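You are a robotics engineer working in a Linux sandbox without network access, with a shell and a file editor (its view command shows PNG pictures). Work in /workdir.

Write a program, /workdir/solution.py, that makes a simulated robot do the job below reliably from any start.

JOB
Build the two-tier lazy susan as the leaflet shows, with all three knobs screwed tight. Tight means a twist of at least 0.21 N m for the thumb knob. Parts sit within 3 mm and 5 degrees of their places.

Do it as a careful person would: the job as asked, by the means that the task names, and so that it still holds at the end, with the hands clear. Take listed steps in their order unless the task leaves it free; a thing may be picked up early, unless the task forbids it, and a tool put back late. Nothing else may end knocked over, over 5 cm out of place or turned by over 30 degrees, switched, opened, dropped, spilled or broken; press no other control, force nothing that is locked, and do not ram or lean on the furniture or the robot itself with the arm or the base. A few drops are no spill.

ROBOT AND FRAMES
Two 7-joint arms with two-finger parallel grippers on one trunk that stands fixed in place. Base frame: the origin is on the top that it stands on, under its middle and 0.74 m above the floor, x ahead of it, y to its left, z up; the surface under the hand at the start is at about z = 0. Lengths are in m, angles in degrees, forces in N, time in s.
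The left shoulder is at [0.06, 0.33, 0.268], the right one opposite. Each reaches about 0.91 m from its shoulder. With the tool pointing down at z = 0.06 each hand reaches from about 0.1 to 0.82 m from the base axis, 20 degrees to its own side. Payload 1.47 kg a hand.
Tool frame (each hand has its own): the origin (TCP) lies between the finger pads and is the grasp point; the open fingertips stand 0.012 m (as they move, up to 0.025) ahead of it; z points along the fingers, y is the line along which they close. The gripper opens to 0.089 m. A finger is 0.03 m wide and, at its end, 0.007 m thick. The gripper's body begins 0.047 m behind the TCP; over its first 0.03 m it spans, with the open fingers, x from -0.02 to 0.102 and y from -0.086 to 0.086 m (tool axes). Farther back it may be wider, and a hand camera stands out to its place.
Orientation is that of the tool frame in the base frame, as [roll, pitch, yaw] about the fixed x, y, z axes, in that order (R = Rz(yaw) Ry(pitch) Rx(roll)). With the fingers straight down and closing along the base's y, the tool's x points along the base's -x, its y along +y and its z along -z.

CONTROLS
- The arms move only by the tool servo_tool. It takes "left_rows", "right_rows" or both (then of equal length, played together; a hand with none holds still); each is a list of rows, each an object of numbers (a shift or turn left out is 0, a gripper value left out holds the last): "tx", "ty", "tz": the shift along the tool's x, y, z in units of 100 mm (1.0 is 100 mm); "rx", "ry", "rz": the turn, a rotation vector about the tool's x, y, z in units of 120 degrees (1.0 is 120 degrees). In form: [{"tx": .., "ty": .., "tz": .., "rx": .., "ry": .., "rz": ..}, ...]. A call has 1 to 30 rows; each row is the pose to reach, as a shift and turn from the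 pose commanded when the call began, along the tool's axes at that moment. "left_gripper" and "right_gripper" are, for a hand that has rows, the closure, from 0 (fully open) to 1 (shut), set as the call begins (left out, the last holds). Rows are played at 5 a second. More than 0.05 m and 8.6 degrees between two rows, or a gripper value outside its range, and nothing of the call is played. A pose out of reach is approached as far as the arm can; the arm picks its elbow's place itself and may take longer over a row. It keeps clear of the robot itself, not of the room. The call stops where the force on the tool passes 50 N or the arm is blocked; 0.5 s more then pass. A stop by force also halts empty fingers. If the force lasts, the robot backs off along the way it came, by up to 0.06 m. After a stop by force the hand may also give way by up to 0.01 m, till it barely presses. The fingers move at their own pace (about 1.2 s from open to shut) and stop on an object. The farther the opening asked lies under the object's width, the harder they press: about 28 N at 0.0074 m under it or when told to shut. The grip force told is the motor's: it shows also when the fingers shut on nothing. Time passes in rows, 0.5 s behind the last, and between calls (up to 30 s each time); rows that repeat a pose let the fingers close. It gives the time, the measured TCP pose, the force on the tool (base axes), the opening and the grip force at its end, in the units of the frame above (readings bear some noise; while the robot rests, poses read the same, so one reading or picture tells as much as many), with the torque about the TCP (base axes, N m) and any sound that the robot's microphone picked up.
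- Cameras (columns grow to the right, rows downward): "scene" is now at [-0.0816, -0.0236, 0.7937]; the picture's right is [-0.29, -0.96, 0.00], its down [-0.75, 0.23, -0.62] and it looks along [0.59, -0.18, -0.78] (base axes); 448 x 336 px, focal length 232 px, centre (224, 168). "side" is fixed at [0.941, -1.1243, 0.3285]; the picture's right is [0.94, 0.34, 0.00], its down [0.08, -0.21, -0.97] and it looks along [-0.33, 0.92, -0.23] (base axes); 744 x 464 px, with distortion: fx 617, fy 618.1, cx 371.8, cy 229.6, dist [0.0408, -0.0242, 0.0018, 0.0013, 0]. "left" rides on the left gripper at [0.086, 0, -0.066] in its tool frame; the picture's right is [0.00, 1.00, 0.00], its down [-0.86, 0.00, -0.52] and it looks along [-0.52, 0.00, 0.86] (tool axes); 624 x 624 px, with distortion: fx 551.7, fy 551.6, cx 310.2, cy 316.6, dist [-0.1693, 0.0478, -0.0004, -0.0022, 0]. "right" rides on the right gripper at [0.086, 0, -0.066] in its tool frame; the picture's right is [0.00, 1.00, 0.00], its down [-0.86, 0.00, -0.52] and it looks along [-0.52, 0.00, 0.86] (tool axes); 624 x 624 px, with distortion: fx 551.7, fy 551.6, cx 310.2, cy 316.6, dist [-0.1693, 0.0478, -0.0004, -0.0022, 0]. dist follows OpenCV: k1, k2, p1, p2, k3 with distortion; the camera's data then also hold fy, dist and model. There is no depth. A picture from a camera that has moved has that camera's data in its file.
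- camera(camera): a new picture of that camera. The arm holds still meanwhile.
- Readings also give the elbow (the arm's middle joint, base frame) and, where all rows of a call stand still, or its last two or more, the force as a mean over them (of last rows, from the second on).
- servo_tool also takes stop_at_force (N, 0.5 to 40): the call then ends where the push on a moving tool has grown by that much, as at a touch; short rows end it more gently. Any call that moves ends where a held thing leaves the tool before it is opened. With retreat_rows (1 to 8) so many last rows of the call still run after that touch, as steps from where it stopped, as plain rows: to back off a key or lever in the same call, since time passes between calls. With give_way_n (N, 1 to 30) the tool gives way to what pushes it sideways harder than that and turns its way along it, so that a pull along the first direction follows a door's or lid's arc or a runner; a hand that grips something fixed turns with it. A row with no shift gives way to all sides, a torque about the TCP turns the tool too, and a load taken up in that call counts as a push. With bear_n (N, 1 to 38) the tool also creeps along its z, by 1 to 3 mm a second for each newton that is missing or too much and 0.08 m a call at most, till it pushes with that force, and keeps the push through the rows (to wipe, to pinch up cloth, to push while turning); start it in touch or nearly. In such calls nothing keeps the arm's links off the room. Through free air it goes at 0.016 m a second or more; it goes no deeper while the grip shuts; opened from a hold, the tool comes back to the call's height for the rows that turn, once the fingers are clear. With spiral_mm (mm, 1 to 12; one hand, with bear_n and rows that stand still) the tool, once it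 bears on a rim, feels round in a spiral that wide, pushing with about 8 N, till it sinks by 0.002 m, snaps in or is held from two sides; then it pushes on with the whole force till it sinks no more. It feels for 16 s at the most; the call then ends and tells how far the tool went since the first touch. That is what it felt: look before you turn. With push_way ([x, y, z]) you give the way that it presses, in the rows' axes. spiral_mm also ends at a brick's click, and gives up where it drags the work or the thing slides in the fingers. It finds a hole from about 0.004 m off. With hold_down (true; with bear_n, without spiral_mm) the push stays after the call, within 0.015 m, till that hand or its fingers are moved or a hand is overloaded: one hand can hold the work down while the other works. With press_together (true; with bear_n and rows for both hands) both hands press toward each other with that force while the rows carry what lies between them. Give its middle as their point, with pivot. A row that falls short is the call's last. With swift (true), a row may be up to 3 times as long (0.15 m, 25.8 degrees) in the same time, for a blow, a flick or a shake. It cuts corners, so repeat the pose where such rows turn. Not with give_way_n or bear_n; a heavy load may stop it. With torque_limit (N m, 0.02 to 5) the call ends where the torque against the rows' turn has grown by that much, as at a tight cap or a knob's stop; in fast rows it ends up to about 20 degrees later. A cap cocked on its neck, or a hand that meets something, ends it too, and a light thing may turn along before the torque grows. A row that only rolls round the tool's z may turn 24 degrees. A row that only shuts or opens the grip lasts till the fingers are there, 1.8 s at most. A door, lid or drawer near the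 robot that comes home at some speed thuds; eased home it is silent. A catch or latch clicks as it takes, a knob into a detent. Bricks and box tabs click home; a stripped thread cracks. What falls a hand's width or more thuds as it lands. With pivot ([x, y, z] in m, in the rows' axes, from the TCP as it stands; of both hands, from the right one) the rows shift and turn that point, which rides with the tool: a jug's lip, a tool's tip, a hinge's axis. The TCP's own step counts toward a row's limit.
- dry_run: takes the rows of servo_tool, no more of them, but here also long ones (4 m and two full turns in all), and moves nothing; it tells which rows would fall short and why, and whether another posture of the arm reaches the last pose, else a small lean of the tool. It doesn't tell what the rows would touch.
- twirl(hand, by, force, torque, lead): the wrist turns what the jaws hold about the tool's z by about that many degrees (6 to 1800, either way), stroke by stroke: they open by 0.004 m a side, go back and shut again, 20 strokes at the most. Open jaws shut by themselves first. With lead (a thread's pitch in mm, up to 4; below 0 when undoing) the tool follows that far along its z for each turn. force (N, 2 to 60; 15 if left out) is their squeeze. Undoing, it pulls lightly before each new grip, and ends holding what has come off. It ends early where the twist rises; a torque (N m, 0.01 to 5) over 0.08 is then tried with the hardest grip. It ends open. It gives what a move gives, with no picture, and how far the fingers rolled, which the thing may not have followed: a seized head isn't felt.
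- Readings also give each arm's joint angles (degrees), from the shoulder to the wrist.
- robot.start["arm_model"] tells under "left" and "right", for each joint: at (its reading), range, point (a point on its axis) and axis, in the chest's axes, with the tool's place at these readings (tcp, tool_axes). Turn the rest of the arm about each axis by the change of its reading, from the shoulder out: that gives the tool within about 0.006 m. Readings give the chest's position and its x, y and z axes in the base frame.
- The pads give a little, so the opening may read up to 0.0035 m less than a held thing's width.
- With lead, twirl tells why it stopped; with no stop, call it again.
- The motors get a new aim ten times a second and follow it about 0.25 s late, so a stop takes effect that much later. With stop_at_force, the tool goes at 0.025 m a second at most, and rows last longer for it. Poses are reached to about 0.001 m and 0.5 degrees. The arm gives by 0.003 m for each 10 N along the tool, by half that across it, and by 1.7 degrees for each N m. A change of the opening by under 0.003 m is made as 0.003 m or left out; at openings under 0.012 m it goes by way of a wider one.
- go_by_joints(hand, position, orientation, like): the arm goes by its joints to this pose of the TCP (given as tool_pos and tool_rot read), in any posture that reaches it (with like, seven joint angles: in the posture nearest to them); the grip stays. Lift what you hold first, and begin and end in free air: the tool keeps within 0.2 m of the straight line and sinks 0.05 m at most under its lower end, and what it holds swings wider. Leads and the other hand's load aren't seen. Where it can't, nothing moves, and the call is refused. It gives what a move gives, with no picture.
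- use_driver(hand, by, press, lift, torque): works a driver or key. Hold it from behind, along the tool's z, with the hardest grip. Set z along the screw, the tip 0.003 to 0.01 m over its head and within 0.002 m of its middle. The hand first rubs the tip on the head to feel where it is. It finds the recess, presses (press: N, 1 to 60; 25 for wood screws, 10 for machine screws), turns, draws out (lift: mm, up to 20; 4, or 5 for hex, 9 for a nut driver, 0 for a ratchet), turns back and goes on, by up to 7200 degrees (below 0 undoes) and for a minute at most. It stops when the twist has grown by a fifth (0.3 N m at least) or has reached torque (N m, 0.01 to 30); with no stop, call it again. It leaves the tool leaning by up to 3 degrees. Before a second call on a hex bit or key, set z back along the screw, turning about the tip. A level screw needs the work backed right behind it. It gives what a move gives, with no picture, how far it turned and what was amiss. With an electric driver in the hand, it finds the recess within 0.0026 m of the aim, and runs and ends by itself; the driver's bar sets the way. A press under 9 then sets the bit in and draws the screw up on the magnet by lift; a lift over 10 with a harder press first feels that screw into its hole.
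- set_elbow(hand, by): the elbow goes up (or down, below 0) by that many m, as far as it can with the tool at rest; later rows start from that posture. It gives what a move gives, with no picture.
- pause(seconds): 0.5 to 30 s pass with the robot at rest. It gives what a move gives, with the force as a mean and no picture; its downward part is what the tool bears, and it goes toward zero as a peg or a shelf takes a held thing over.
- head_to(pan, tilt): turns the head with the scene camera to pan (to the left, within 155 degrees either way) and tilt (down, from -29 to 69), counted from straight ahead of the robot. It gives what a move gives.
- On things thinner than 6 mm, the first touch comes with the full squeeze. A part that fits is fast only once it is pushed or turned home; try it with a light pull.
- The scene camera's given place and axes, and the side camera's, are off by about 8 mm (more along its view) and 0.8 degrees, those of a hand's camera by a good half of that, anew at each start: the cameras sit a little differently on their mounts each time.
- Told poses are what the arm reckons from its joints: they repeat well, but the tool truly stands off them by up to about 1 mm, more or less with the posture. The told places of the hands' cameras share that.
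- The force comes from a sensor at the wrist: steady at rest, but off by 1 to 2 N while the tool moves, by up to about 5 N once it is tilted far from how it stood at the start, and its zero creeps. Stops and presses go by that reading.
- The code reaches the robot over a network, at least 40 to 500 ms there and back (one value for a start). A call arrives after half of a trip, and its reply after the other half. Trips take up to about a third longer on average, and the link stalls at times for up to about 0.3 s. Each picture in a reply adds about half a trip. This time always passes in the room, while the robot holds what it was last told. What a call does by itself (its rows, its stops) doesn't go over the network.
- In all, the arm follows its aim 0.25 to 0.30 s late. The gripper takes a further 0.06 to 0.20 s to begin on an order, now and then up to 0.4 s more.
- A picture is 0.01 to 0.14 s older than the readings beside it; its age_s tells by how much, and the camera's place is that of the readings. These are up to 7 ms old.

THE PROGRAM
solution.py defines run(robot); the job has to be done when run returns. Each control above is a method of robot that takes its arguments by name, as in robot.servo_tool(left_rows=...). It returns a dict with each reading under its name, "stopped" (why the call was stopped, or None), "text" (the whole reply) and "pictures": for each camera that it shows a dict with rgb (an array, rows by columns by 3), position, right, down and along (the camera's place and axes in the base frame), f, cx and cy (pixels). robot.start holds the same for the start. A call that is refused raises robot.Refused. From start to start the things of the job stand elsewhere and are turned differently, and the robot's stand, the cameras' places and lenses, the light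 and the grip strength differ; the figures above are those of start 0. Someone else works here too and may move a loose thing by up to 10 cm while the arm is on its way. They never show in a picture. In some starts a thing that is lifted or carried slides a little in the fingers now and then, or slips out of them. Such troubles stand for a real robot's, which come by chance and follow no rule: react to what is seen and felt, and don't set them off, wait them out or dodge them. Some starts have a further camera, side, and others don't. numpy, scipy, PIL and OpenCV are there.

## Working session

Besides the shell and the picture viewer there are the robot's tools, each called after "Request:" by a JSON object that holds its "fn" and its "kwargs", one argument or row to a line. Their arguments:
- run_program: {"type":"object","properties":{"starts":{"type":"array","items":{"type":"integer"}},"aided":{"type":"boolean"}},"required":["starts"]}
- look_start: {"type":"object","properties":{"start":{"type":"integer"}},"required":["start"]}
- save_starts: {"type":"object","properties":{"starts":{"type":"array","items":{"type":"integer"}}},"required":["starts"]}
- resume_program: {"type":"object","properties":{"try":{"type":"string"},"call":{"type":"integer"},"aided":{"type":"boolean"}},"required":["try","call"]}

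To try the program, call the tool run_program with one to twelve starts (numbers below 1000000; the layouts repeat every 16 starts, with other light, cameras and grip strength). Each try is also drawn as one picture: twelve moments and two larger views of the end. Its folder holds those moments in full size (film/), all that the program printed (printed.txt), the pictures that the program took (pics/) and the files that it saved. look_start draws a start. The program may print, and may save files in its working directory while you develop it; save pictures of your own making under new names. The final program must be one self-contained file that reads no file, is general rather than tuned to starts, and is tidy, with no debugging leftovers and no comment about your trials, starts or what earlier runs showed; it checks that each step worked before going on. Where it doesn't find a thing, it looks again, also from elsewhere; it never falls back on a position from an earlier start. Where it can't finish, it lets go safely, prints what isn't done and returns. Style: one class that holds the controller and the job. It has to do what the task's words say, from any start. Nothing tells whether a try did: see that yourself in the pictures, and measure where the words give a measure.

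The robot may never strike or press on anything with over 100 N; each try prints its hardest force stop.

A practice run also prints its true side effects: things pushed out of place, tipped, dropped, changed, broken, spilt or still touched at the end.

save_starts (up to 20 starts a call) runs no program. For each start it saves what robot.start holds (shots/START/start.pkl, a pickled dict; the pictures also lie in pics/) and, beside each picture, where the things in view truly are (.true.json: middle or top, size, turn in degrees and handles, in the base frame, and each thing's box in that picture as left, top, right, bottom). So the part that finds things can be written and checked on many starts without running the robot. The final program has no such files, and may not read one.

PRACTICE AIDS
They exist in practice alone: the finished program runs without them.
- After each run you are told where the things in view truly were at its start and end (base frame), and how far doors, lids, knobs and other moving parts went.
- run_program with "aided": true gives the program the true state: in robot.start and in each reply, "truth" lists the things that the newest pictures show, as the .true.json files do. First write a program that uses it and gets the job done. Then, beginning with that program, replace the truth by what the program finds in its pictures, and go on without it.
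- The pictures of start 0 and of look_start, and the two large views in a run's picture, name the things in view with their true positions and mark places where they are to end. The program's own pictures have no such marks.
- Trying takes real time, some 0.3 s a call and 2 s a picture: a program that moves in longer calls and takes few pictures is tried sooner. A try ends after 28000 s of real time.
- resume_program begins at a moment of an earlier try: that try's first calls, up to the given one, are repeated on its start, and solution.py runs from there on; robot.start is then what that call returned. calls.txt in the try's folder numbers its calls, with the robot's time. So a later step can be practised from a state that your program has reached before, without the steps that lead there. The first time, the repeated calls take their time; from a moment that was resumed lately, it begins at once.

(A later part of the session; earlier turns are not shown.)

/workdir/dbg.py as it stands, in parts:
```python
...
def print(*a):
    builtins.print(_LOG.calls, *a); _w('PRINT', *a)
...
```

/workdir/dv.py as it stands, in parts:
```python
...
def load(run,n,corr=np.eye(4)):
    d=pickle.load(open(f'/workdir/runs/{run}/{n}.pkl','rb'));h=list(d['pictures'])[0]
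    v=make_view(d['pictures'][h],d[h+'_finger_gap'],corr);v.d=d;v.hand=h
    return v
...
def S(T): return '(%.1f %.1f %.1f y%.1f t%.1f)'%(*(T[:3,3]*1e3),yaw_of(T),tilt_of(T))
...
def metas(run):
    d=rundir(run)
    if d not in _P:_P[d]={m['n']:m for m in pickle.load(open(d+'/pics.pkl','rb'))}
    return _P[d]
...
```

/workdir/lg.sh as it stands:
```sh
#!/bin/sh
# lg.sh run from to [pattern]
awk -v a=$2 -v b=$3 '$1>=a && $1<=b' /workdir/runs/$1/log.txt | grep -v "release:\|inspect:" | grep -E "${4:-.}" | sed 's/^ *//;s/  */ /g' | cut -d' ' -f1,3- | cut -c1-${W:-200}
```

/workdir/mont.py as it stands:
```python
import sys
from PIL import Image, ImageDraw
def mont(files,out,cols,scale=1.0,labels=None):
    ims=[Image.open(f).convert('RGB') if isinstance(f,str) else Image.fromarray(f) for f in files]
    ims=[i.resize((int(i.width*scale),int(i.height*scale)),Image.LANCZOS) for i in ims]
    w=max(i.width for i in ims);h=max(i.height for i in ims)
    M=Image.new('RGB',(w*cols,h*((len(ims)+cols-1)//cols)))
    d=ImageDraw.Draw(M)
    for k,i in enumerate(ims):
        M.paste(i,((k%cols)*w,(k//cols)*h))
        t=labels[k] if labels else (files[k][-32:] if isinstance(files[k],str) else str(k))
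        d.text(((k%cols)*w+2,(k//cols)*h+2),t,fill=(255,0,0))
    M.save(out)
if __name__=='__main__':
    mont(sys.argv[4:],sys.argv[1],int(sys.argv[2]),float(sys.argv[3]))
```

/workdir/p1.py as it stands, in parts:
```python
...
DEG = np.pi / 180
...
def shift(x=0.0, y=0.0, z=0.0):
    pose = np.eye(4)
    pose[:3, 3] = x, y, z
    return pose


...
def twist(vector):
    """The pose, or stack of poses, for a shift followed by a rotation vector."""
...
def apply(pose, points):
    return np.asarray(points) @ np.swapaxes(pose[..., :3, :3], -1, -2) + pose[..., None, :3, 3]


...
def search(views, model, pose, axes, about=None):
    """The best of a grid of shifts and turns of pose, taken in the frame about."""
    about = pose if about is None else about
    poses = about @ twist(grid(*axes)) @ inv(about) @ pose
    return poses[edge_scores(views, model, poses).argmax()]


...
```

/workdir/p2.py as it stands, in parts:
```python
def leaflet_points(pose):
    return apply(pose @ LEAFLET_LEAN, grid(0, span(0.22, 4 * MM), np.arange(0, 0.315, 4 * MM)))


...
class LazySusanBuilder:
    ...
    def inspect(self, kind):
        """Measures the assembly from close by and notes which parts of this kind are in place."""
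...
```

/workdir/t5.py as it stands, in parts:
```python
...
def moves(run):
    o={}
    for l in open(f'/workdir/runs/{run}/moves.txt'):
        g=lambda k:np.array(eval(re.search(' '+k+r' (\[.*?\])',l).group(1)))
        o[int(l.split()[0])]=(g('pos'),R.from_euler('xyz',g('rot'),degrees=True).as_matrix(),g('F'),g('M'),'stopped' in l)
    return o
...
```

View /workdir/runs/013_start4/film.png

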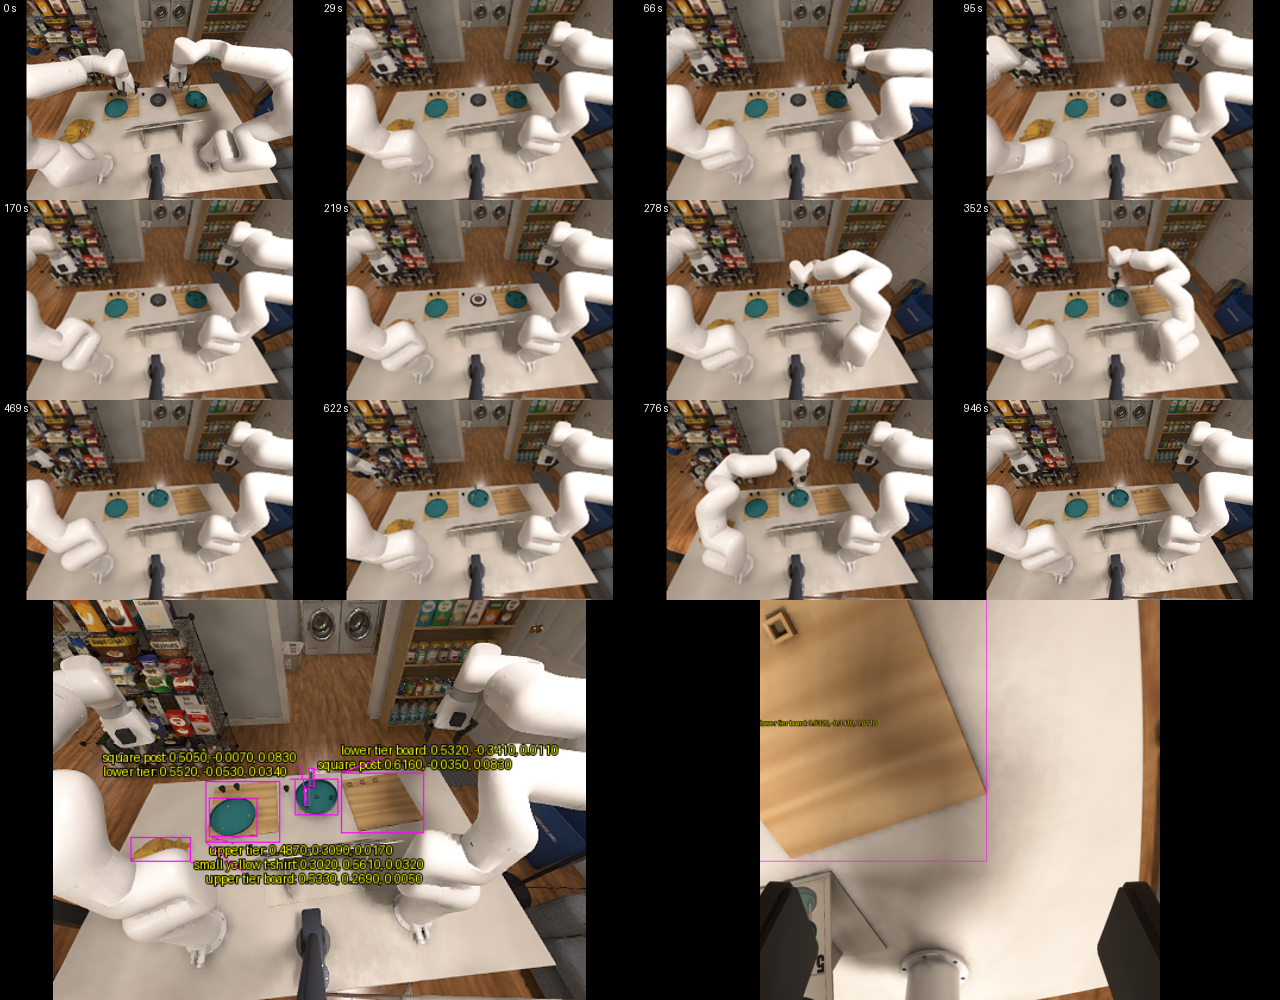

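```bash
cd /workdir && W=250 ./lg.sh 013_start13 262 392 "PRINT|pick|set_aside|put_down|take_stock|refit.*knob|held|EXTRA" | head -60; awk '$1>=326 && $1<=333' runs/013_start13/moves.txt | cut -c1-260
```

```text
269 refit [v267 v269] knob (541.2 26.3 131.1 y43.3 t0.0) 0.009 => (541.5 26.4 136.6 y43.3 t0.0) T<540.0 26.0 136.0 y-160.0 t0> 
269 refit [v267 v269] knob (430.0 -0.1 131.1 y163.3 t0.0) 0.009 => None T<540.0 26.0 136.0 y-160.0 t0> 
269 refit [v267 v269] knob (508.5 -83.2 131.1 y-76.7 t0.0) 0.009 => (508.5 -83.4 136.5 y-76.7 t0.0) T<509.0 -84.0 136.0 y-136.0 t0> 
269 set_aside: knob (717.9 389.3 26.0 y180.0 t180.0) (500.0 389.3 0.0 y0.0 t0.0)
269 PRINT Setback: no hand can take hold of the knob
295 take_stock [v274 v276 v278 v280 v282 v287 v289 v291 v293 v295] => None axis (491.3 -19.6 1.1 y43.3 t0.0) {ring:[] lower tier:[] post:[] upper tier:[] knob:[(716.0 389.8 29.9 y180.0 t180.0)]} 8s
300 refit [v298 v300] knob (539.9 25.6 131.8 y44.1 t0.0) 0.009 => (540.0 25.4 137.8 y44.1 t0.0) T<540.0 26.0 136.0 y-160.0 t0> 
300 refit [v298 v300] knob (429.0 -2.2 131.8 y164.1 t0.0) 0.009 => None T<509.0 -84.0 136.0 y-136.0 t0> 
300 refit [v298 v300] knob (508.6 -84.3 131.8 y-75.9 t0.0) 0.009 => (508.6 -84.3 137.8 y-75.9 t0.0) T<509.0 -84.0 136.0 y-136.0 t0> 
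300 set_aside: knob (716.0 389.8 29.9 y180.0 t180.0) (500.0 389.8 0.0 y0.0 t0.0)
300 pick: Plan[10.6 left knob at (716.0 389.8 29.9 y180.0 t180.0) tool (716.0 405.2 42.1 y90.0 t142.0) -> (562.7 282.7 22.1 y30.0 t90.0) tool (560.0 295.3 37.0 y-41.7 t126.5)]
305 refit [v305] knob (716.0 389.8 29.9 y180.0 t180.0) => (717.6 391.1 31.1 y180.0 t180.0) T<717.0 391.0 0.0 y-167.0 t180> 
305 refit [v305] knob (717.6 391.1 31.1 y180.0 t180.0) => (717.7 391.2 31.5 y180.0 t180.0) T<717.0 391.0 0.0 y-167.0 t180> 
307 refit [v305 v307] knob (717.6 391.1 31.1 y180.0 t180.0) => (717.8 391.2 30.5 y180.0 t180.0) T<717.0 391.0 0.0 y-167.0 t180> 
307 refit [v307] knob (717.8 391.2 30.5 y180.0 t180.0) => (718.0 391.6 30.6 y180.0 t180.0) T<717.0 391.0 0.0 y-167.0 t180> 
313 put_down: (562.7 282.7 22.1 y30.0 t90.0)
317 set_aside: knob (562.7 284.0 23.5 y29.8 t90.3) (500.0 284.0 0.0 y0.0 t0.0)
317 pick: Plan[8.8 left knob at (562.7 284.0 23.5 y29.8 t90.3) tool (584.5 254.2 38.6 y101.2 t126.2) -> (510.0 270.0 9.0 y-105.0 t0.0) tool (525.2 265.9 45.5 y-15.0 t142.0)]
320 refit [v320] knob (562.7 284.0 23.5 y29.8 t90.3) => (562.5 282.6 23.8 y31.7 t94.0) T<570.0 270.0 3.0 y33.0 t94> 
320 refit [v320] knob (562.5 282.6 23.8 y31.7 t94.0) => (562.6 282.8 24.3 y31.7 t94.2) T<570.0 270.0 3.0 y33.0 t94> 
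322 refit [v320 v322] knob (562.5 282.6 23.8 y31.7 t94.0) => (563.1 283.2 25.4 y31.5 t94.5) T<570.0 270.0 3.0 y33.0 t94> 
322 refit [v322] knob (563.1 283.2 25.4 y31.5 t94.5) => (563.2 283.2 26.0 y31.6 t94.8) T<570.0 270.0 3.0 y33.0 t94> 
324 refit [v320 v322 v324] knob (563.1 283.2 25.4 y31.5 t94.5) => (563.0 283.0 24.8 y31.3 t94.3) T<570.0 270.0 3.0 y33.0 t94> 
324 refit [v324] knob (563.0 283.0 24.8 y31.3 t94.3) => (563.3 282.8 25.9 y31.4 t94.6) T<570.0 270.0 3.0 y33.0 t94> 
326 refit [v320 v322 v324 v326] knob (563.0 283.0 24.8 y31.3 t94.3) => (563.0 283.1 25.2 y31.5 t94.6) T<570.0 270.0 3.0 y33.0 t94> 
326 refit [v326] knob (563.0 283.1 25.2 y31.5 t94.6) => (563.1 283.1 25.8 y31.5 t94.8) T<570.0 270.0 3.0 y33.0 t94> 
331 PRINT Setback: the fingers met something above the knob
357 take_stock [v336 v338 v340 v342 v344 v349 v351 v353 v355 v357] => None axis (492.1 -19.2 1.8 y44.1 t0.0) {ring:[] lower tier:[] post:[] upper tier:[] knob:[(559.4 281.7 23.3 y125.1 t91.9)]} 4s
362 refit [v360 v362] knob (540.1 25.6 131.7 y44.0 t0.0) 0.009 => (540.1 25.5 137.8 y44.0 t0.0) T<540.0 26.0 136.0 y-160.0 t0> 
362 refit [v360 v362] knob (429.1 -2.0 131.7 y164.0 t0.0) 0.009 => None T<540.0 26.0 136.0 y-160.0 t0> 
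362 refit [v360 v362] knob (508.5 -84.3 131.7 y-76.0 t0.0) 0.009 => (508.7 -84.1 138.0 y-76.0 t0.0) T<509.0 -84.0 136.0 y-136.0 t0> 
362 set_aside: knob (559.4 281.7 23.3 y125.1 t91.9) (500.0 281.7 0.0 y0.0 t0.0)
362 pick: Plan[2.9 left knob at (559.4 281.7 23.3 y125.1 t91.9) tool (572.5 260.7 40.1 y121.9 t173.1) -> (522.7 262.6 22.1 y139.4 t90.0) tool (501.8 274.7 39.8 y-30.0 t175.0)]
367 refit [v367] knob (559.4 281.7 23.3 y125.1 t91.9) => (558.4 280.9 24.5 y123.8 t93.7) T<566.0 268.0 3.0 y35.0 t94> 
367 refit [v367] knob (558.4 280.9 24.5 y123.8 t93.7) => (558.3 280.8 24.5 y123.7 t94.0) T<566.0 268.0 3.0 y35.0 t94> 
369 refit [v367 v369] knob (558.4 280.9 24.5 y123.8 t93.7) => (558.8 281.5 24.8 y123.6 t94.1) T<566.0 268.0 3.0 y35.0 t94> 
369 refit [v369] knob (558.8 281.5 24.8 y123.6 t94.1) => (558.6 281.8 24.7 y123.6 t94.2) T<566.0 268.0 3.0 y35.0 t94> 
375 put_down: (522.7 262.6 22.1 y139.4 t90.0)
379 set_aside: knob (523.3 262.2 23.7 y-139.4 t90.0) (500.0 262.2 0.0 y0.0 t0.0)
379 pick: Plan[10.6 right knob at (523.3 262.2 23.7 y-139.4 t90.0) tool (489.7 276.9 39.0 y-48.1 t126.6) -> (510.0 270.0 9.0 y0.0 t0.0) tool (494.8 274.1 45.5 y165.0 t142.0)]
384 refit [v384] knob (523.3 262.2 23.7 y-139.4 t90.0) => (523.1 262.3 26.9 y-31.6 t92.7) T<510.0 270.0 3.0 y-116.0 t94> 
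384 refit [v384] knob (523.1 262.3 26.9 y-31.6 t92.7) => (522.8 262.2 25.9 y-30.8 t93.6) T<510.0 270.0 3.0 y-116.0 t94> 
386 refit [v384 v386] knob (523.1 262.3 26.9 y-31.6 t92.7) => (521.9 262.4 23.4 y-31.4 t92.9) T<510.0 270.0 3.0 y-116.0 t94> 
386 refit [v386] knob (521.9 262.4 23.4 y-31.4 t92.9) => (521.7 262.7 26.0 y-30.9 t93.4) T<510.0 270.0 3.0 y-116.0 t94> 
389 EXTRA {'the right forearm leant on something, up to 37 N': '', 'hardest press of base, trunk or arm so far': '56 N', 'stops so far': 1}
389 PRINT Setback: the fingers met something above the knob
390 EXTRA {'hardest press of base, trunk or arm so far': '56 N', 'stops so far': 1}
391 EXTRA {'hardest press of base, trunk or arm so far': '56 N', 'stops so far': 1}
392 EXTRA {'hardest press of base, trunk or arm so far': '56 N', 'stops so far': 1}
 327  684.7 servo l n4  pos [0.5754, 0.2533, 0.0828] rot [-153.7, -54.0, 99.5] F [0.4, 0.4, 0.2] M [-0.06, 0.03, 0.1] gap 0.0603 gf 0.0 j [23, 73, -6, 36, -24, 122, 129]  
 329  686.6 servo l n6 {'at_force': 12} pos [0.5748, 0.2526, 0.0836] rot [-153.7, -54.0, 99.5] F [0.6, 0.5, 0.1] M [-0.05, 0.07, 0.11] gap 0.0603 gf 0.1 j [23, 73, -6, 36, -24, 122, 129]  
 330  687.8 servo l n1 {'_gripper': 0.5} pos [0.5748, 0.2527, 0.0835] rot [-153.7, -54.0, 99.5] F [0.4, 0.4, 0.1] M [-0.05, 0.05, 0.09] gap 0.0435 gf 0.1 j [23, 73, -6, 36, -24, 122, 129]  
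 331  690.6 servo l n16 {'at_force': 5} pos [0.5748, 0.253, 0.0573] rot [-154.1, -54.1, 99.9] F [0.3, 0.6, 0.3] M [-0.09, 0.0, 0.1] gap 0.0435 gf 0.1 j [23, 75, -6, 36, -23, 120, 130] stopped in row 11 (left hand): the force on the tool changed by as much as w
 332  691.8 servo l n1 {'_gripper': 0.35} pos [0.575, 0.2532, 0.0585] rot [-154.2, -54.1, 99.9] F [0.6, 0.7, 0.2] M [-0.08, 0.03, 0.13] gap 0.0576 gf 0.0 j [23, 75, -6, 36, -23, 120, 130]  
 333  697.2 servo l n24 {'at_force': 12} pos [0.573, 0.2538, 0.1588] rot [-154.2, -54.1, 100.0] F [0.3, 0.6, 0.1] M [-0.08, 0.04, 0.1] gap 0.0576 gf 0.0 j [24, 67, -8, 35, -25, 128, 125]  
```

```bash
cd /workdir && W=250 ./lg.sh 013_start7 248 460 "PRINT|pick|set_aside|put_down|take_stock|held|EXTRA" | head -60; awk '($1>=340 && $1<=343) || ($1>=384 && $1<=386)' runs/013_start7/moves.txt | cut -c1-260
```

```text
249 pick: Plan[0.0 left knob at (598.4 291.1 8.0 y0.0 t0.0) tool (598.4 291.1 41.8 y0.0 t180.0) -> (445.7 -103.5 136.7 y-46.8 t0.0) tool (445.7 -103.5 170.5 y-46.8 t180.0)]
254 PRINT Setback: the knob isn't where it was
280 take_stock [v259 v261 v263 v265 v267 v272 v274 v276 v278 v280] => None axis (413.6 -44.4 0.7 y-61.8 t0.0) {ring:[] lower tier:[] post:[] upper tier:[] knob:[(667.6 360.7 32.0 y180.0 t180.0) (563.8 333.4 7.7 y0.0 t0.0)]} 9s
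292 pick: Plan[0.0 left knob at (563.8 333.4 7.7 y0.0 t0.0) tool (563.8 333.4 41.5 y0.0 t180.0) -> (445.7 -103.6 136.9 y-46.8 t0.0) tool (445.7 -103.6 170.7 y-46.8 t180.0)]
306 held_pose [v306] knob (0.5 -0.1 33.7 y0.3 t179.8) => (0.5 -0.1 33.7 y0.3 t179.8) world (444.7 -104.2 173.6 y-47.0 t0.3)T<445.0 -104.0 173.0 y-140.0 t0> 
308 held_pose [v306 v308] knob (0.5 -0.1 33.7 y0.3 t179.8) => (0.5 -0.1 33.7 y0.3 t179.8) world (445.7 -104.0 147.2 y-46.8 t0.2)T<446.0 -104.0 146.0 y-140.0 t0> 
317 set_aside: knob (667.6 360.7 32.0 y180.0 t180.0) (500.0 360.7 0.0 y0.0 t0.0)
317 pick: Plan[8.2 left knob at (667.6 360.7 32.0 y180.0 t180.0) tool (671.6 375.6 44.2 y75.0 t142.0) -> (547.4 257.3 22.1 y-150.0 t90.0) tool (556.9 248.7 37.0 y101.7 t126.5)]
328 put_down: (547.4 257.3 22.1 y-150.0 t90.0)
329 EXTRA {'the left upper arm leant on something, up to 31 N': '', 'hardest press of base, trunk or arm so far': '31 N'}
330 EXTRA {'the left upper arm leant on something, up to 47 N': '', 'hardest press of base, trunk or arm so far': '47 N'}
331 EXTRA {'the left upper arm leant on something, up to 43 N': '', 'hardest press of base, trunk or arm so far': '47 N'}
332 EXTRA {'the left upper arm leant on something, up to 40 N': '', 'hardest press of base, trunk or arm so far': '47 N'}
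332 set_aside: knob (548.4 257.8 25.5 y-150.1 t90.6) (500.0 257.8 0.0 y0.0 t0.0)
332 pick: Plan[9.6 left knob at (548.4 257.8 25.5 y-150.1 t90.6) tool (533.6 291.6 40.4 y-41.9 t126.0) -> (510.0 270.0 9.0 y-120.0 t0.0) tool (525.2 265.9 45.5 y-15.0 t142.0)]
333 EXTRA {'hardest press of base, trunk or arm so far': '47 N'}
334 EXTRA {'hardest press of base, trunk or arm so far': '47 N'}
336 EXTRA {'hardest press of base, trunk or arm so far': '47 N'}
338 EXTRA {'hardest press of base, trunk or arm so far': '47 N'}
340 EXTRA {'hardest press of base, trunk or arm so far': '47 N'}
341 EXTRA {'hardest press of base, trunk or arm so far': '47 N'}
342 EXTRA {'hardest press of base, trunk or arm so far': '47 N'}
342 PRINT Setback: the fingers met something above the knob
343 EXTRA {'hardest press of base, trunk or arm so far': '47 N'}
344 EXTRA {'hardest press of base, trunk or arm so far': '47 N'}
345 EXTRA {'hardest press of base, trunk or arm so far': '47 N'}
346 EXTRA {'hardest press of base, trunk or arm so far': '47 N'}
348 EXTRA {'hardest press of base, trunk or arm so far': '47 N'}
350 EXTRA {'hardest press of base, trunk or arm so far': '47 N'}
352 EXTRA {'hardest press of base, trunk or arm so far': '47 N'}
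354 EXTRA {'hardest press of base, trunk or arm so far': '47 N'}
356 EXTRA {'hardest press of base, trunk or arm so far': '47 N'}
357 EXTRA {'hardest press of base, trunk or arm so far': '47 N'}
358 EXTRA {'hardest press of base, trunk or arm so far': '47 N'}
359 EXTRA {'hardest press of base, trunk or arm so far': '47 N'}
361 EXTRA {'hardest press of base, trunk or arm so far': '47 N'}
363 EXTRA {'hardest press of base, trunk or arm so far': '47 N'}
365 EXTRA {'hardest press of base, trunk or arm so far': '47 N'}
367 EXTRA {'hardest press of base, trunk or arm so far': '47 N'}
368 take_stock [v347 v349 v351 v353 v355 v360 v362 v364 v366 v368] => None axis (414.1 -45.4 1.0 y-61.8 t0.0) {ring:[] lower tier:[] post:[] upper tier:[] knob:[(551.7 252.8 17.0 y120.1 t83.9)]} 4s
369 EXTRA {'hardest press of base, trunk or arm so far': '47 N'}
370 EXTRA {'hardest press of base, trunk or arm so far': '47 N'}
372 EXTRA {'hardest press of base, trunk or arm so far': '47 N'}
373 set_aside: knob (551.7 252.8 17.0 y120.1 t83.9) (500.0 252.8 0.0 y0.0 t0.0)
373 pick: Plan[7.3 left knob at (551.7 252.8 17.0 y120.1 t83.9) tool (538.1 285.0 36.0 y-43.9 t132.4) -> (510.0 240.0 9.0 y150.0 t0.0) tool (525.2 235.9 45.5 y-15.0 t142.0)]
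374 EXTRA {'hardest press of base, trunk or arm so far': '47 N'}
375 EXTRA {'hardest press of base, trunk or arm so far': '47 N'}
376 EXTRA {'hardest press of base, trunk or arm so far': '47 N'}
377 EXTRA {'hardest press of base, trunk or arm so far': '47 N'}
379 EXTRA {'hardest press of base, trunk or arm so far': '47 N'}
381 EXTRA {'hardest press of base, trunk or arm so far': '47 N'}
383 EXTRA {'hardest press of base, trunk or arm so far': '47 N'}
384 EXTRA {'hardest press of base, trunk or arm so far': '47 N'}
385 EXTRA {'hardest press of base, trunk or arm so far': '47 N'}
385 PRINT Setback: the fingers met something above the knob
386 EXTRA {'hardest press of base, trunk or arm so far': '47 N'}
387 EXTRA {'hardest press of base, trunk or arm so far': '47 N'}
388 EXTRA {'hardest press of base, trunk or arm so far': '47 N'}
389 EXTRA {'hardest press of base, trunk or arm so far': '47 N'}
391 EXTRA {'hardest press of base, trunk or arm so far': '47 N'}
 340  726.1 servo l n4 {'at_force': 12} pos [0.5345, 0.2854, 0.0826] rot [156.0, -51.6, -41.5] F [1.9, -0.9, -0.7] M [-0.02, 0.13, -0.2] gap 0.06 gf 0.0 j [-25, 20, 10, 130, 71, 56, -124]  {'hardest press of base, trunk or arm so far': '47 N'}
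 341  727.3 servo l n1 {'_gripper': 0.5} pos [0.5345, 0.2854, 0.0825] rot [156.0, -51.6, -41.5] F [2.0, -0.8, -0.8] M [-0.04, 0.13, -0.22] gap 0.044 gf 0.1 j [-25, 20, 10, 130, 71, 56, -124]  {'hardest press of base, trunk or arm so far': '47 N'}
 342  731.4 servo l n16 {'at_force': 5} pos [0.5351, 0.2856, 0.0411] rot [156.2, -51.7, -41.6] F [1.2, 0.0, 1.6] M [0.0, 0.09, -0.2] gap 0.044 gf 0.0 j [-24, 26, 10, 128, 74, 54, -130] stopped in row 16 (left hand): the force on the tool changed by as much as 
 343  732.6 servo l n1 {'_gripper': 0.35} pos [0.5341, 0.2852, 0.0412] rot [156.3, -51.8, -41.7] F [1.4, -1.5, 2.0] M [-0.03, 0.08, -0.21] gap 0.0576 gf 0.0 j [-24, 26, 10, 128, 74, 54, -130]  {'hardest press of base, trunk or arm so far': '47 N'}
 384  804.5 servo l n1 {'_gripper': 0.5} pos [0.5361, 0.2844, 0.0845] rot [157.0, -48.1, -43.1] F [1.9, -0.6, -0.5] M [0.0, 0.17, -0.19] gap 0.044 gf 0.1 j [-48, 22, 37, 130, 60, 46, -116]  {'hardest press of base, trunk or arm so far': '47 N'}
 385  808.7 servo l n16 {'at_force': 5} pos [0.5365, 0.2841, 0.0419] rot [157.2, -48.1, -43.2] F [2.2, -1.4, 0.4] M [-0.04, 0.12, -0.22] gap 0.0435 gf 0.0 j [-46, 30, 36, 129, 60, 42, -120] stopped in row 16 (left hand): the force on the tool changed by as muc
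 386  809.9 servo l n1 {'_gripper': 0.35} pos [0.5364, 0.2837, 0.0421] rot [157.3, -48.3, -43.4] F [1.6, -1.3, 2.0] M [0.0, 0.09, -0.19] gap 0.0576 gf 0.0 j [-46, 30, 36, 129, 60, 41, -121]  {'hardest press of base, trunk or arm so far': '47 N'}
```

```bash
cd /workdir && grep -l "leant\|hardest" runs/01[123]*/log.txt; grep -h "leant" runs/01[23]*/log.txt | cut -c1-150 | head -30; awk '($1>=327 && $1<=333)' runs/013_start7/moves.txt | cut -c1-200;  awk '($1>=380 && $1<=390)' runs/013_start13/moves.txt | cut -c1-260; grep -m3 -n hardest runs/013_start13/moves.txt | cut -c1-400
```

```text
runs/011_start2/log.txt
runs/012_start1/log.txt
runs/013_start1/log.txt
runs/013_start13/log.txt
runs/013_start7/log.txt
 429 1005.7  EXTRA {'the left upper arm leant on something, up to 10 N': '', 'stops so far': '1, the hardest at 57 N'}
 430 1007.2  EXTRA {'the left upper arm leant on something, up to 6 N': '', 'stops so far': '1, the hardest at 57 N'}
 431 1010.3  EXTRA {'the left upper arm leant on something, up to 5 N': '', 'stops so far': '1, the hardest at 57 N'}
 473 1095.1   EXTRA {'the left upper arm leant on something, up to 11 N': '', 'stops so far': '1, the hardest at 57 N'}
 474 1096.8   EXTRA {'the left upper arm leant on something, up to 8 N': '', 'stops so far': '1, the hardest at 57 N'}
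 476 1100.0   EXTRA {'the left upper arm leant on something, up to 8 N': '', 'stops so far': '1, the hardest at 57 N'}
 481 1116.9  EXTRA {'the left upper arm leant on something, up to 6 N': '', 'stops so far': '1, the hardest at 57 N'}
 487 1130.7  EXTRA {'the left upper arm leant on something, up to 15 N': '', 'stops so far': '1, the hardest at 57 N'}
 489 1133.7  EXTRA {'the left upper arm leant on something, up to 11 N': '', 'stops so far': '1, the hardest at 57 N'}
 315  791.4   EXTRA {'the left upper arm leant on something, up to 5 N': ''}
 316  793.2   EXTRA {'the left upper arm leant on something, up to 4 N': ''}
 318  796.6   EXTRA {'the left upper arm leant on something, up to 4 N': ''}
 389  806.8    EXTRA {'the right forearm leant on something, up to 37 N': '', 'hardest press of base, trunk or arm so far': '56 N', 'stops so far': 1}
 508 1028.7    EXTRA {'the right forearm leant on something, up to 52 N': '', 'hardest press of base, trunk or arm so far': '56 N', 'stops so far': 2}
 549 1104.4    EXTRA {'the right forearm leant on something, up to 29 N': '', 'hardest press of base, trunk or arm so far': '56 N', 'stops so far': 3}
 550 1105.6  EXTRA {'the right upper arm leant on something, up to 13 N': '', 'hardest press of base, trunk or arm so far': '56 N', 'stops so far': 3}
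 551 1111.0  EXTRA {'the right upper arm leant on something, up to 13 N': '', 'hardest press of base, trunk or arm so far': '56 N', 'stops so far': 3}
 590 1189.4    EXTRA {'the right forearm leant on something, up to 27 N': '', 'hardest press of base, trunk or arm so far': '56 N', 'stops so far': 4}
 329  702.1    EXTRA {'the left upper arm leant on something, up to 31 N': '', 'hardest press of base, trunk or arm so far': '31 N'}
 330  707.2    EXTRA {'the left upper arm leant on something, up to 47 N': '', 'hardest press of base, trunk or arm so far': '47 N'}
 331  708.4     EXTRA {'the left upper arm leant on something, up to 43 N': '', 'hardest press of base, trunk or arm so far': '47 N'}
 332  711.4     EXTRA {'the left upper arm leant on something, up to 40 N': '', 'hardest press of base, trunk or arm so far': '47 N'}
 328  697.7 servo l n9 {'at_force': 12} pos [0.6729, 0.3767, 0.0714] rot [179.7, 37.8, 74.9] F [1.1, -0.8, 0.0] M [0.1, 0.14, -0.15] gap 0.016 gf 28.1 j [-21, 56, 8, 63, 26, 82, 52]  
 329  702.1 servo l n19  pos [0.5569, 0.249, 0.0666] rot [-157.0, -49.4, 101.8] F [0.6, 0.0, 1.2] M [-0.14, -0.04, 0.05] gap 0.016 gf 27.5 j [30, 61, -16, 60, -13, 106, 130]  {'the left upper arm lean
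 330  707.2 servo l n29 {'at_force': 3.5} pos [0.5575, 0.2497, 0.0402] rot [-157.4, -49.3, 102.1] F [0.5, 0.0, 1.4] M [-0.17, -0.07, 0.04] gap 0.016 gf 28.1 j [29, 63, -16, 60, -12, 104, 131] stopped 
 331  708.4 servo l n1 {'_gripper': 0.7} pos [0.5566, 0.2499, 0.04] rot [-156.9, -49.4, 101.7] F [0.5, 0.0, 1.3] M [-0.14, -0.05, 0.05] gap 0.0269 gf 0.0 j [29, 63, -15, 60, -12, 104, 131]  {'the left
 332  711.4 servo l n12 {'at_force': 12} pos [0.5563, 0.2493, 0.0831] rot [-156.6, -49.5, 101.5] F [0.5, 0.1, 1.5] M [-0.17, -0.06, 0.05] gap 0.0269 gf 0.0 j [30, 59, -16, 60, -13, 108, 129]  {'the le
 333  713.2 servo l n1 {'_gripper': 0.32} pos [0.5563, 0.2492, 0.0837] rot [-156.6, -49.5, 101.5] F [0.4, -0.1, 1.6] M [-0.17, -0.09, 0.01] gap 0.06 gf 0.1 j [30, 59, -16, 60, -13, 108, 129]  {'hardes
 380  788.0 servo l n12  pos [0.5406, 0.4997, 0.3195] rot [179.9, 0.1, 14.8] F [0.6, 0.5, 0.5] M [-0.09, 0.1, 0.0] gap 0.0393 gf 0.1 j [-30, 6, 11, 95, -1, 80, -4]  
 381  789.0 go_by l n0  pos [0.5397, 0.5006, 0.3193] rot [179.9, 0.1, 14.8] F [0.6, 0.6, 0.5] M [-0.08, 0.11, 0.01] gap 0.0393 gf 0.1 j [-21, 6, 1, 95, 0, 79, -5]  
 382  790.4 servo r n1 {'_gripper': 0.32} pos [0.5401, -0.5006, 0.32] rot [-179.9, 0.1, -15.2] F [-0.4, -0.9, -0.4] M [0.14, -0.06, 0.0] gap 0.06 gf 0.1 j [-19, 6, 0, 95, 0, 80, -4]  
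 383  795.6 servo r n23  pos [0.492, 0.2402, 0.1287] rot [-179.8, -4.9, 23.8] F [-0.6, -0.9, -0.5] M [0.15, -0.1, 0.02] gap 0.06 gf 0.1 j [43, 57, 23, 51, -22, 71, 38]  
 385  799.8 servo r n17  pos [0.4884, 0.2768, 0.0857] rot [-155.4, -52.6, -47.5] F [-0.2, -0.9, -0.5] M [0.08, -0.1, 0.14] gap 0.06 gf 0.0 j [74, 71, -13, 45, -48, 70, 125]  
 387  801.4 servo r n4 {'at_force': 12} pos [0.4874, 0.2766, 0.0812] rot [-154.8, -52.2, -47.4] F [-0.3, -1.1, -0.7] M [0.08, -0.12, 0.16] gap 0.06 gf 0.2 j [74, 70, -13, 48, -49, 68, 126]  
 388  802.6 servo r n1 {'_gripper': 0.5} pos [0.4874, 0.2766, 0.0812] rot [-154.8, -52.2, -47.4] F [-0.4, -1.0, -0.5] M [0.09, -0.11, 0.16] gap 0.0441 gf 0.1 j [74, 70, -13, 48, -49, 68, 126]  
 389  806.8 servo r n16 {'at_force': 5} pos [0.4946, 0.2833, 0.0768] rot [-152.0, -51.2, -49.7] F [-0.2, -0.9, -0.4] M [0.08, -0.09, 0.13] gap 0.0441 gf 0.0 j [74, 72, -13, 44, -48, 68, 127] stopped in row 15 (right hand): the arm was blocked (upper arm on som
 390  808.0 servo r n1 {'_gripper': 0.35} pos [0.4945, 0.2833, 0.0767] rot [-152.0, -51.2, -49.7] F [-0.2, -0.9, -0.6] M [0.08, -0.1, 0.13] gap 0.0579 gf 0.1 j [74, 72, -13, 44, -48, 68, 127]  {'hardest press of base, trunk or arm so far': '56 N', 'stops so fa
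268: 389  806.8 servo r n16 {'at_force': 5} pos [0.4946, 0.2833, 0.0768] rot [-152.0, -51.2, -49.7] F [-0.2, -0.9, -0.4] M [0.08, -0.09, 0.13] gap 0.0441 gf 0.0 j [74, 72, -13, 44, -48, 68, 127] stopped in row 15 (right hand): the arm was blocked (upper arm on something outside); the commanded pose is now the measured one {'the right forearm leant on something, up to 37 N': '', 'hardest press of b
269: 390  808.0 servo r n1 {'_gripper': 0.35} pos [0.4945, 0.2833, 0.0767] rot [-152.0, -51.2, -49.7] F [-0.2, -0.9, -0.6] M [0.08, -0.1, 0.13] gap 0.0579 gf 0.1 j [74, 72, -13, 44, -48, 68, 127]  {'hardest press of base, trunk or arm so far': '56 N', 'stops so far': 1}
270: 391  813.4 servo r n24 {'at_force': 12} pos [0.4945, 0.2834, 0.1768] rot [-152.0, -51.3, -49.7] F [-0.1, -1.2, -0.7] M [0.1, -0.12, 0.16] gap 0.0579 gf 0.0 j [74, 63, -13, 45, -47, 72, 120]  {'hardest press of base, trunk or arm so far': '56 N', 'stops so far': 1}
```

```bash
cd /workdir && python3 -c "
import pickle,numpy as np
np.set_printoptions(precision=4,suppress=True)
d=pickle.load(open('shots/0/start.pkl','rb'))
m=d['arm_model']
for h in ('left',):
  for k,v in m[h].items():
    if isinstance(v,list) and isinstance(v[0],dict):
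      for j in v: print(j)
    else: print(k,v)
print([k for k in m])
"; ls runs/013_start7/film | head -30; python3 -c "
from mont import mont
import inspect;print(inspect.getsource(mont))"
```

```text
at [52.64, -17.09, -14.31, 119.92, -4.28, 76.7, -140.15]
range [[-175.0, 175.0], [-116.0, 118.0], [-175.0, 175.0], [-3.0, 181.0], [-175.0, 175.0], [-95.0, 178.0], [-175.0, 175.0]]
point [[0.06, 0.33, 0.0], [0.06, 0.33, 0.0], [0.0077, 0.3984, 0.2801], [0.0476, 0.3677, 0.295], [0.3205, 0.1468, 0.2915], [0.3205, 0.1468, 0.2915], [0.3788, 0.098, 0.1946]]
axis [[0.0, 0.0, -1.0], [0.7948, 0.6069, 0.0], [0.1784, -0.2336, -0.9558], [0.6268, 0.7758, -0.0726], [-0.7464, 0.6246, 0.2298], [0.6417, 0.7669, -0.0001], [-0.0001, 0.0002, 1.0]]
slides [False, False, False, False, False, False, False]
tcp [0.3789, 0.098, 0.0448]
tool_axes [[-1.0, 0.0012, -0.0001], [0.0012, 1.0, -0.0002], [0.0001, -0.0002, -1.0]]
['left', 'right']
00_0s.png
01_44s.png
02_84s.png
03_173s.png
04_248s.png
05_358s.png
06_445s.png
07_613s.png
08_846s.png
09_1102s.png
10_1224s.png
11_1373s.png
def mont(files,out,cols,scale=1.0,labels=None):
    ims=[Image.open(f).convert('RGB') if isinstance(f,str) else Image.fromarray(f) for f in files]
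    ims=[i.resize((int(i.width*scale),int(i.height*scale)),Image.LANCZOS) for i in ims]
    w=max(i.width for i in ims);h=max(i.height for i in ims)
    M=Image.new('RGB',(w*cols,h*((len(ims)+cols-1)//cols)))
    d=ImageDraw.Draw(M)
    for k,i in enumerate(ims):
        M.paste(i,((k%cols)*w,(k//cols)*h))
        t=labels[k] if labels else (files[k][-32:] if isinstance(files[k],str) else str(k))
        d.text(((k%cols)*w+2,(k//cols)*h+2),t,fill=(255,0,0))
    M.save(out)
```

```bash
cd /workdir; cat > t19.py <<'E'
from dv import *
import re,ast
d=pickle.load(open('shots/0/start.pkl','rb'));AM=d['arm_model']
def fk(hand,q):
    m=AM[hand];T=shift(z=0.268);out=[]
    for a,p,ax,qq in zip(m['at'],m['point'],m['axis'],q):
        ax=np.array(ax)/norm(ax)
        T=T@shift(*p)@twist([0,0,0,*(ax*(qq-a)*DEG)])@shift(*-np.array(p));out.append(apply(T,[p])[0])
    return np.array(out+[apply(T,[m['tcp']])[0]])
def seg(a,b,P):
    t=np.clip((P-a)@(b-a)/((b-a)@(b-a)),0,1);D=norm(P-a-t[:,None]*(b-a),axis=1);i=D.argmin();return D[i]*1e3,t[i],P[i]
if __name__=='__main__':
  for R in sorted(glob.glob('runs/01[123]*')):
    R=R[5:];L=[m['leaflet'] for m in metas(R).values()][-1];P=leaflet_points(L)
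    rows=[]
    for l in open(f'runs/{R}/moves.txt'):
        w=l.split();hand={'l':'left','r':'right'}[w[3]];q=ast.literal_eval(re.search(r' j (\[.*?\])',l).group(1))
        J=fk(hand,q);a=seg(J[0],J[2],P);b=seg(J[2],J[3],P);c=seg(J[3],J[4],P);e=seg(J[4],J[6],P)
        m=re.search(r"the (\w+ \w+ ?\w*) leant on something, up to (\d+)",l)
        rows.append((min(a[0],b[0],c[0]),int(w[0]),hand,a,b,c,e,m.groups() if m else '',q))
    print(R,S(L))
    lean=[r for r in rows if r[7]];free=sorted([r for r in rows if not r[7]],key=lambda r:r[0])
    for r in lean[:5]+free[:3]: print('  ',r[1],r[2][0],'upper %.0f@%.2f elbow %.0f@%.2f fore %.0f@%.2f wrist %.0f'%(*r[3][:2],*r[4][:2],*r[5][:2],r[6][0]),r[7],r[8])
E
python3 t19.py
```

```text
011_start2 (390.0 -200.0 0.0 y-4.0 t0.0)
   414 r upper 169@0.00 elbow 343@1.00 fore 243@0.69 wrist 264 ('right upper arm', '4') [128, 48, -123, 125, 43, 61, -11]
   177 r upper 116@0.43 elbow 176@1.00 fore 176@0.00 wrist 391  [10, 46, -3, 71, 3, 64, 9]
   178 r upper 116@0.43 elbow 176@1.00 fore 176@0.00 wrist 391  [10, 46, -3, 71, 3, 64, 9]
   127 r upper 116@0.43 elbow 174@1.00 fore 174@0.00 wrist 396  [17, 47, -22, 72, 18, 64, -5]
012_start0 (350.0 -160.0 0.0 y-4.0 t0.0)
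   229 r upper 72@0.39 elbow 149@1.00 fore 149@0.00 wrist 262  [27, 57, 27, 67, -26, 62, 11]
   230 r upper 72@0.39 elbow 149@1.00 fore 149@0.00 wrist 262  [27, 57, 27, 67, -26, 62, 11]
   225 r upper 76@0.38 elbow 154@1.00 fore 154@0.00 wrist 275  [27, 55, 28, 66, -26, 64, 11]
012_start1 (360.0 130.0 0.0 y12.0 t0.0)
   429 l upper 46@0.33 elbow 192@0.06 fore 197@0.00 wrist 448 ('left upper arm', '10') [10, 62, -46, 68, 42, 67, -21]
   430 l upper 46@0.33 elbow 192@0.06 fore 197@0.00 wrist 448 ('left upper arm', '6') [10, 62, -46, 68, 42, 66, -21]
   431 l upper 61@0.30 elbow 209@0.48 fore 211@0.00 wrist 518 ('left upper arm', '5') [6, 53, -48, 57, 35, 83, -17]
   473 l upper 43@0.34 elbow 189@0.00 fore 196@0.00 wrist 446 ('left upper arm', '11') [10, 64, -49, 68, 47, 68, -23]
   474 l upper 45@0.33 elbow 190@0.00 fore 196@0.00 wrist 450 ('left upper arm', '8') [11, 63, -49, 68, 47, 68, -24]
   482 l upper 45@0.33 elbow 190@0.00 fore 196@0.00 wrist 452  [11, 63, -50, 68, 47, 68, -24]
   428 l upper 48@0.33 elbow 194@0.06 fore 198@0.00 wrist 455  [10, 61, -47, 68, 42, 68, -21]
   469 l upper 48@0.33 elbow 193@0.00 fore 198@0.00 wrist 462  [11, 61, -51, 68, 46, 72, -23]
012_start10 (350.0 -130.0 0.0 y-4.0 t0.0)
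   85 r upper 69@0.39 elbow 150@1.00 fore 150@0.00 wrist 278  [26, 58, 25, 64, -24, 64, 6]
   86 r upper 69@0.39 elbow 150@1.00 fore 150@0.00 wrist 278  [26, 58, 25, 64, -24, 64, 6]
   83 r upper 71@0.38 elbow 152@1.00 fore 152@0.00 wrist 285  [26, 57, 26, 63, -23, 66, 6]
012_start3 (320.0 -70.0 0.0 y4.0 t0.0)
   199 r upper 84@0.41 elbow 121@1.00 fore 120@0.10 wrist 196  [52, 57, 15, 64, -14, 61, -49]
   200 r upper 84@0.41 elbow 121@1.00 fore 120@0.10 wrist 196  [52, 57, 15, 64, -14, 61, -49]
   202 r upper 88@0.39 elbow 129@1.00 fore 128@0.08 wrist 210  [52, 55, 15, 63, -14, 64, -49]
012_start4 (320.0 -40.0 0.0 y4.0 t0.0)
   109 r upper 80@0.40 elbow 149@1.00 fore 149@0.00 wrist 351  [43, 56, -18, 67, 22, 58, -9]
   110 r upper 80@0.40 elbow 149@1.00 fore 149@0.00 wrist 351  [43, 56, -18, 67, 22, 58, -9]
   105 r upper 84@0.39 elbow 155@1.00 fore 155@0.00 wrist 361  [43, 54, -19, 68, 22, 60, -9]
012_start7 (290.0 10.0 0.0 y8.0 t0.0)
   211 r upper 78@0.44 elbow 139@1.00 fore 139@0.00 wrist 281  [47, 57, 10, 62, -10, 61, 33]
   212 r upper 78@0.44 elbow 139@1.00 fore 139@0.00 wrist 281  [47, 57, 10, 62, -10, 61, 33]
   207 r upper 82@0.43 elbow 146@1.00 fore 146@0.00 wrist 299  [46, 55, 11, 61, -10, 64, 33]
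013_start0 (350.0 -170.0 0.0 y-12.0 t0.0)
   295 r upper 43@0.34 elbow 152@1.00 fore 152@0.00 wrist 237  [18, 65, 47, 64, -45, 69, 19]
   296 r upper 43@0.34 elbow 152@1.00 fore 152@0.00 wrist 237  [18, 65, 47, 64, -45, 69, 19]
   302 r upper 43@0.34 elbow 160@1.00 fore 160@0.00 wrist 252  [15, 64, 49, 65, -43, 67, 17]
013_start1 (360.0 130.0 0.0 y12.0 t0.0)
   315 l upper 75@0.26 elbow 221@1.00 fore 221@0.00 wrist 449 ('left upper arm', '5') [-20, 52, 4, 70, -4, 58, 0]
   316 l upper 75@0.26 elbow 221@1.00 fore 221@0.00 wrist 449 ('left upper arm', '4') [-20, 52, 4, 70, -4, 58, 0]
   318 l upper 77@0.26 elbow 223@1.00 fore 223@0.00 wrist 462 ('left upper arm', '4') [-20, 50, 4, 69, -4, 61, 0]
   265 l upper 65@0.29 elbow 215@0.65 fore 215@0.00 wrist 442  [-4, 52, -37, 81, 34, 59, -19]
   266 l upper 65@0.29 elbow 215@0.65 fore 215@0.00 wrist 442  [-4, 52, -37, 81, 34, 59, -19]
   289 l upper 66@0.32 elbow 170@0.72 fore 171@0.00 wrist 388  [33, 56, -46, 83, 43, 60, -23]
013_start10 (350.0 -130.0 0.0 y-4.0 t0.0)
   87 r upper 55@0.40 elbow 155@1.00 fore 155@0.00 wrist 278  [17, 63, 41, 64, -40, 67, 13]
   86 r upper 55@0.40 elbow 153@1.00 fore 153@0.00 wrist 272  [18, 63, 41, 64, -40, 67, 13]
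   82 r upper 59@0.39 elbow 158@1.00 fore 158@0.00 wrist 288  [17, 61, 42, 64, -39, 68, 13]
013_start13 (320.0 0.0 0.0 y0.0 t0.0)
   389 r upper 80@0.62 elbow 40@1.00 fore 24@0.21 wrist 95 ('right forearm', '37') [74, 72, -13, 44, -48, 68, 127]
   508 r upper 89@0.58 elbow 48@1.00 fore 22@0.27 wrist 93 ('right forearm', '52') [78, 72, -23, 46, -39, 64, 125]
   549 r upper 80@0.66 elbow 38@1.00 fore 15@0.22 wrist 84 ('right forearm', '29') [75, 73, -14, 45, -48, 68, 128]
   550 r upper 80@0.66 elbow 38@1.00 fore 16@0.22 wrist 87 ('right upper arm', '13') [75, 73, -14, 44, -48, 68, 128]
   551 r upper 96@0.42 elbow 82@1.00 fore 66@0.36 wrist 119 ('right upper arm', '13') [76, 64, -15, 47, -48, 72, 121]
   591 r upper 84@0.61 elbow 44@1.00 fore 21@0.23 wrist 91  [76, 72, -18, 46, -45, 66, 127]
   509 r upper 89@0.58 elbow 48@1.00 fore 22@0.27 wrist 93  [78, 72, -23, 46, -39, 64, 125]
   390 r upper 80@0.62 elbow 40@1.00 fore 24@0.21 wrist 95  [74, 72, -13, 44, -48, 68, 127]
013_start4 (310.0 -40.0 0.0 y4.0 t0.0)
   159 r upper 100@0.28 elbow 216@1.00 fore 216@0.00 wrist 387  [23, 37, 6, 83, -4, 61, 15]
   160 r upper 100@0.28 elbow 216@1.00 fore 216@0.00 wrist 387  [23, 37, 6, 83, -4, 61, 15]
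   156 r upper 102@0.27 elbow 218@1.00 fore 218@0.00 wrist 399  [23, 36, 6, 81, -4, 64, 15]
013_start7 (290.0 10.0 0.0 y4.0 t0.0)
   329 l upper 81@0.34 elbow 206@0.58 fore 207@0.00 wrist 388 ('left upper arm', '31') [30, 61, -16, 60, -13, 106, 130]
   330 l upper 80@0.34 elbow 206@0.49 fore 207@0.00 wrist 382 ('left upper arm', '47') [29, 63, -16, 60, -12, 104, 131]
   331 l upper 80@0.34 elbow 206@0.52 fore 206@0.00 wrist 379 ('left upper arm', '43') [29, 63, -15, 60, -12, 104, 131]
   332 l upper 83@0.33 elbow 208@0.65 fore 209@0.00 wrist 396 ('left upper arm', '40') [30, 59, -16, 60, -13, 108, 129]
   200 r upper 72@0.43 elbow 156@1.00 fore 156@0.00 wrist 274  [34, 62, 35, 60, -34, 66, 43]
   201 r upper 72@0.43 elbow 156@1.00 fore 156@0.00 wrist 274  [34, 62, 35, 60, -34, 66, 43]
   203 r upper 76@0.42 elbow 160@1.00 fore 160@0.00 wrist 288  [34, 60, 35, 59, -32, 69, 42]
```

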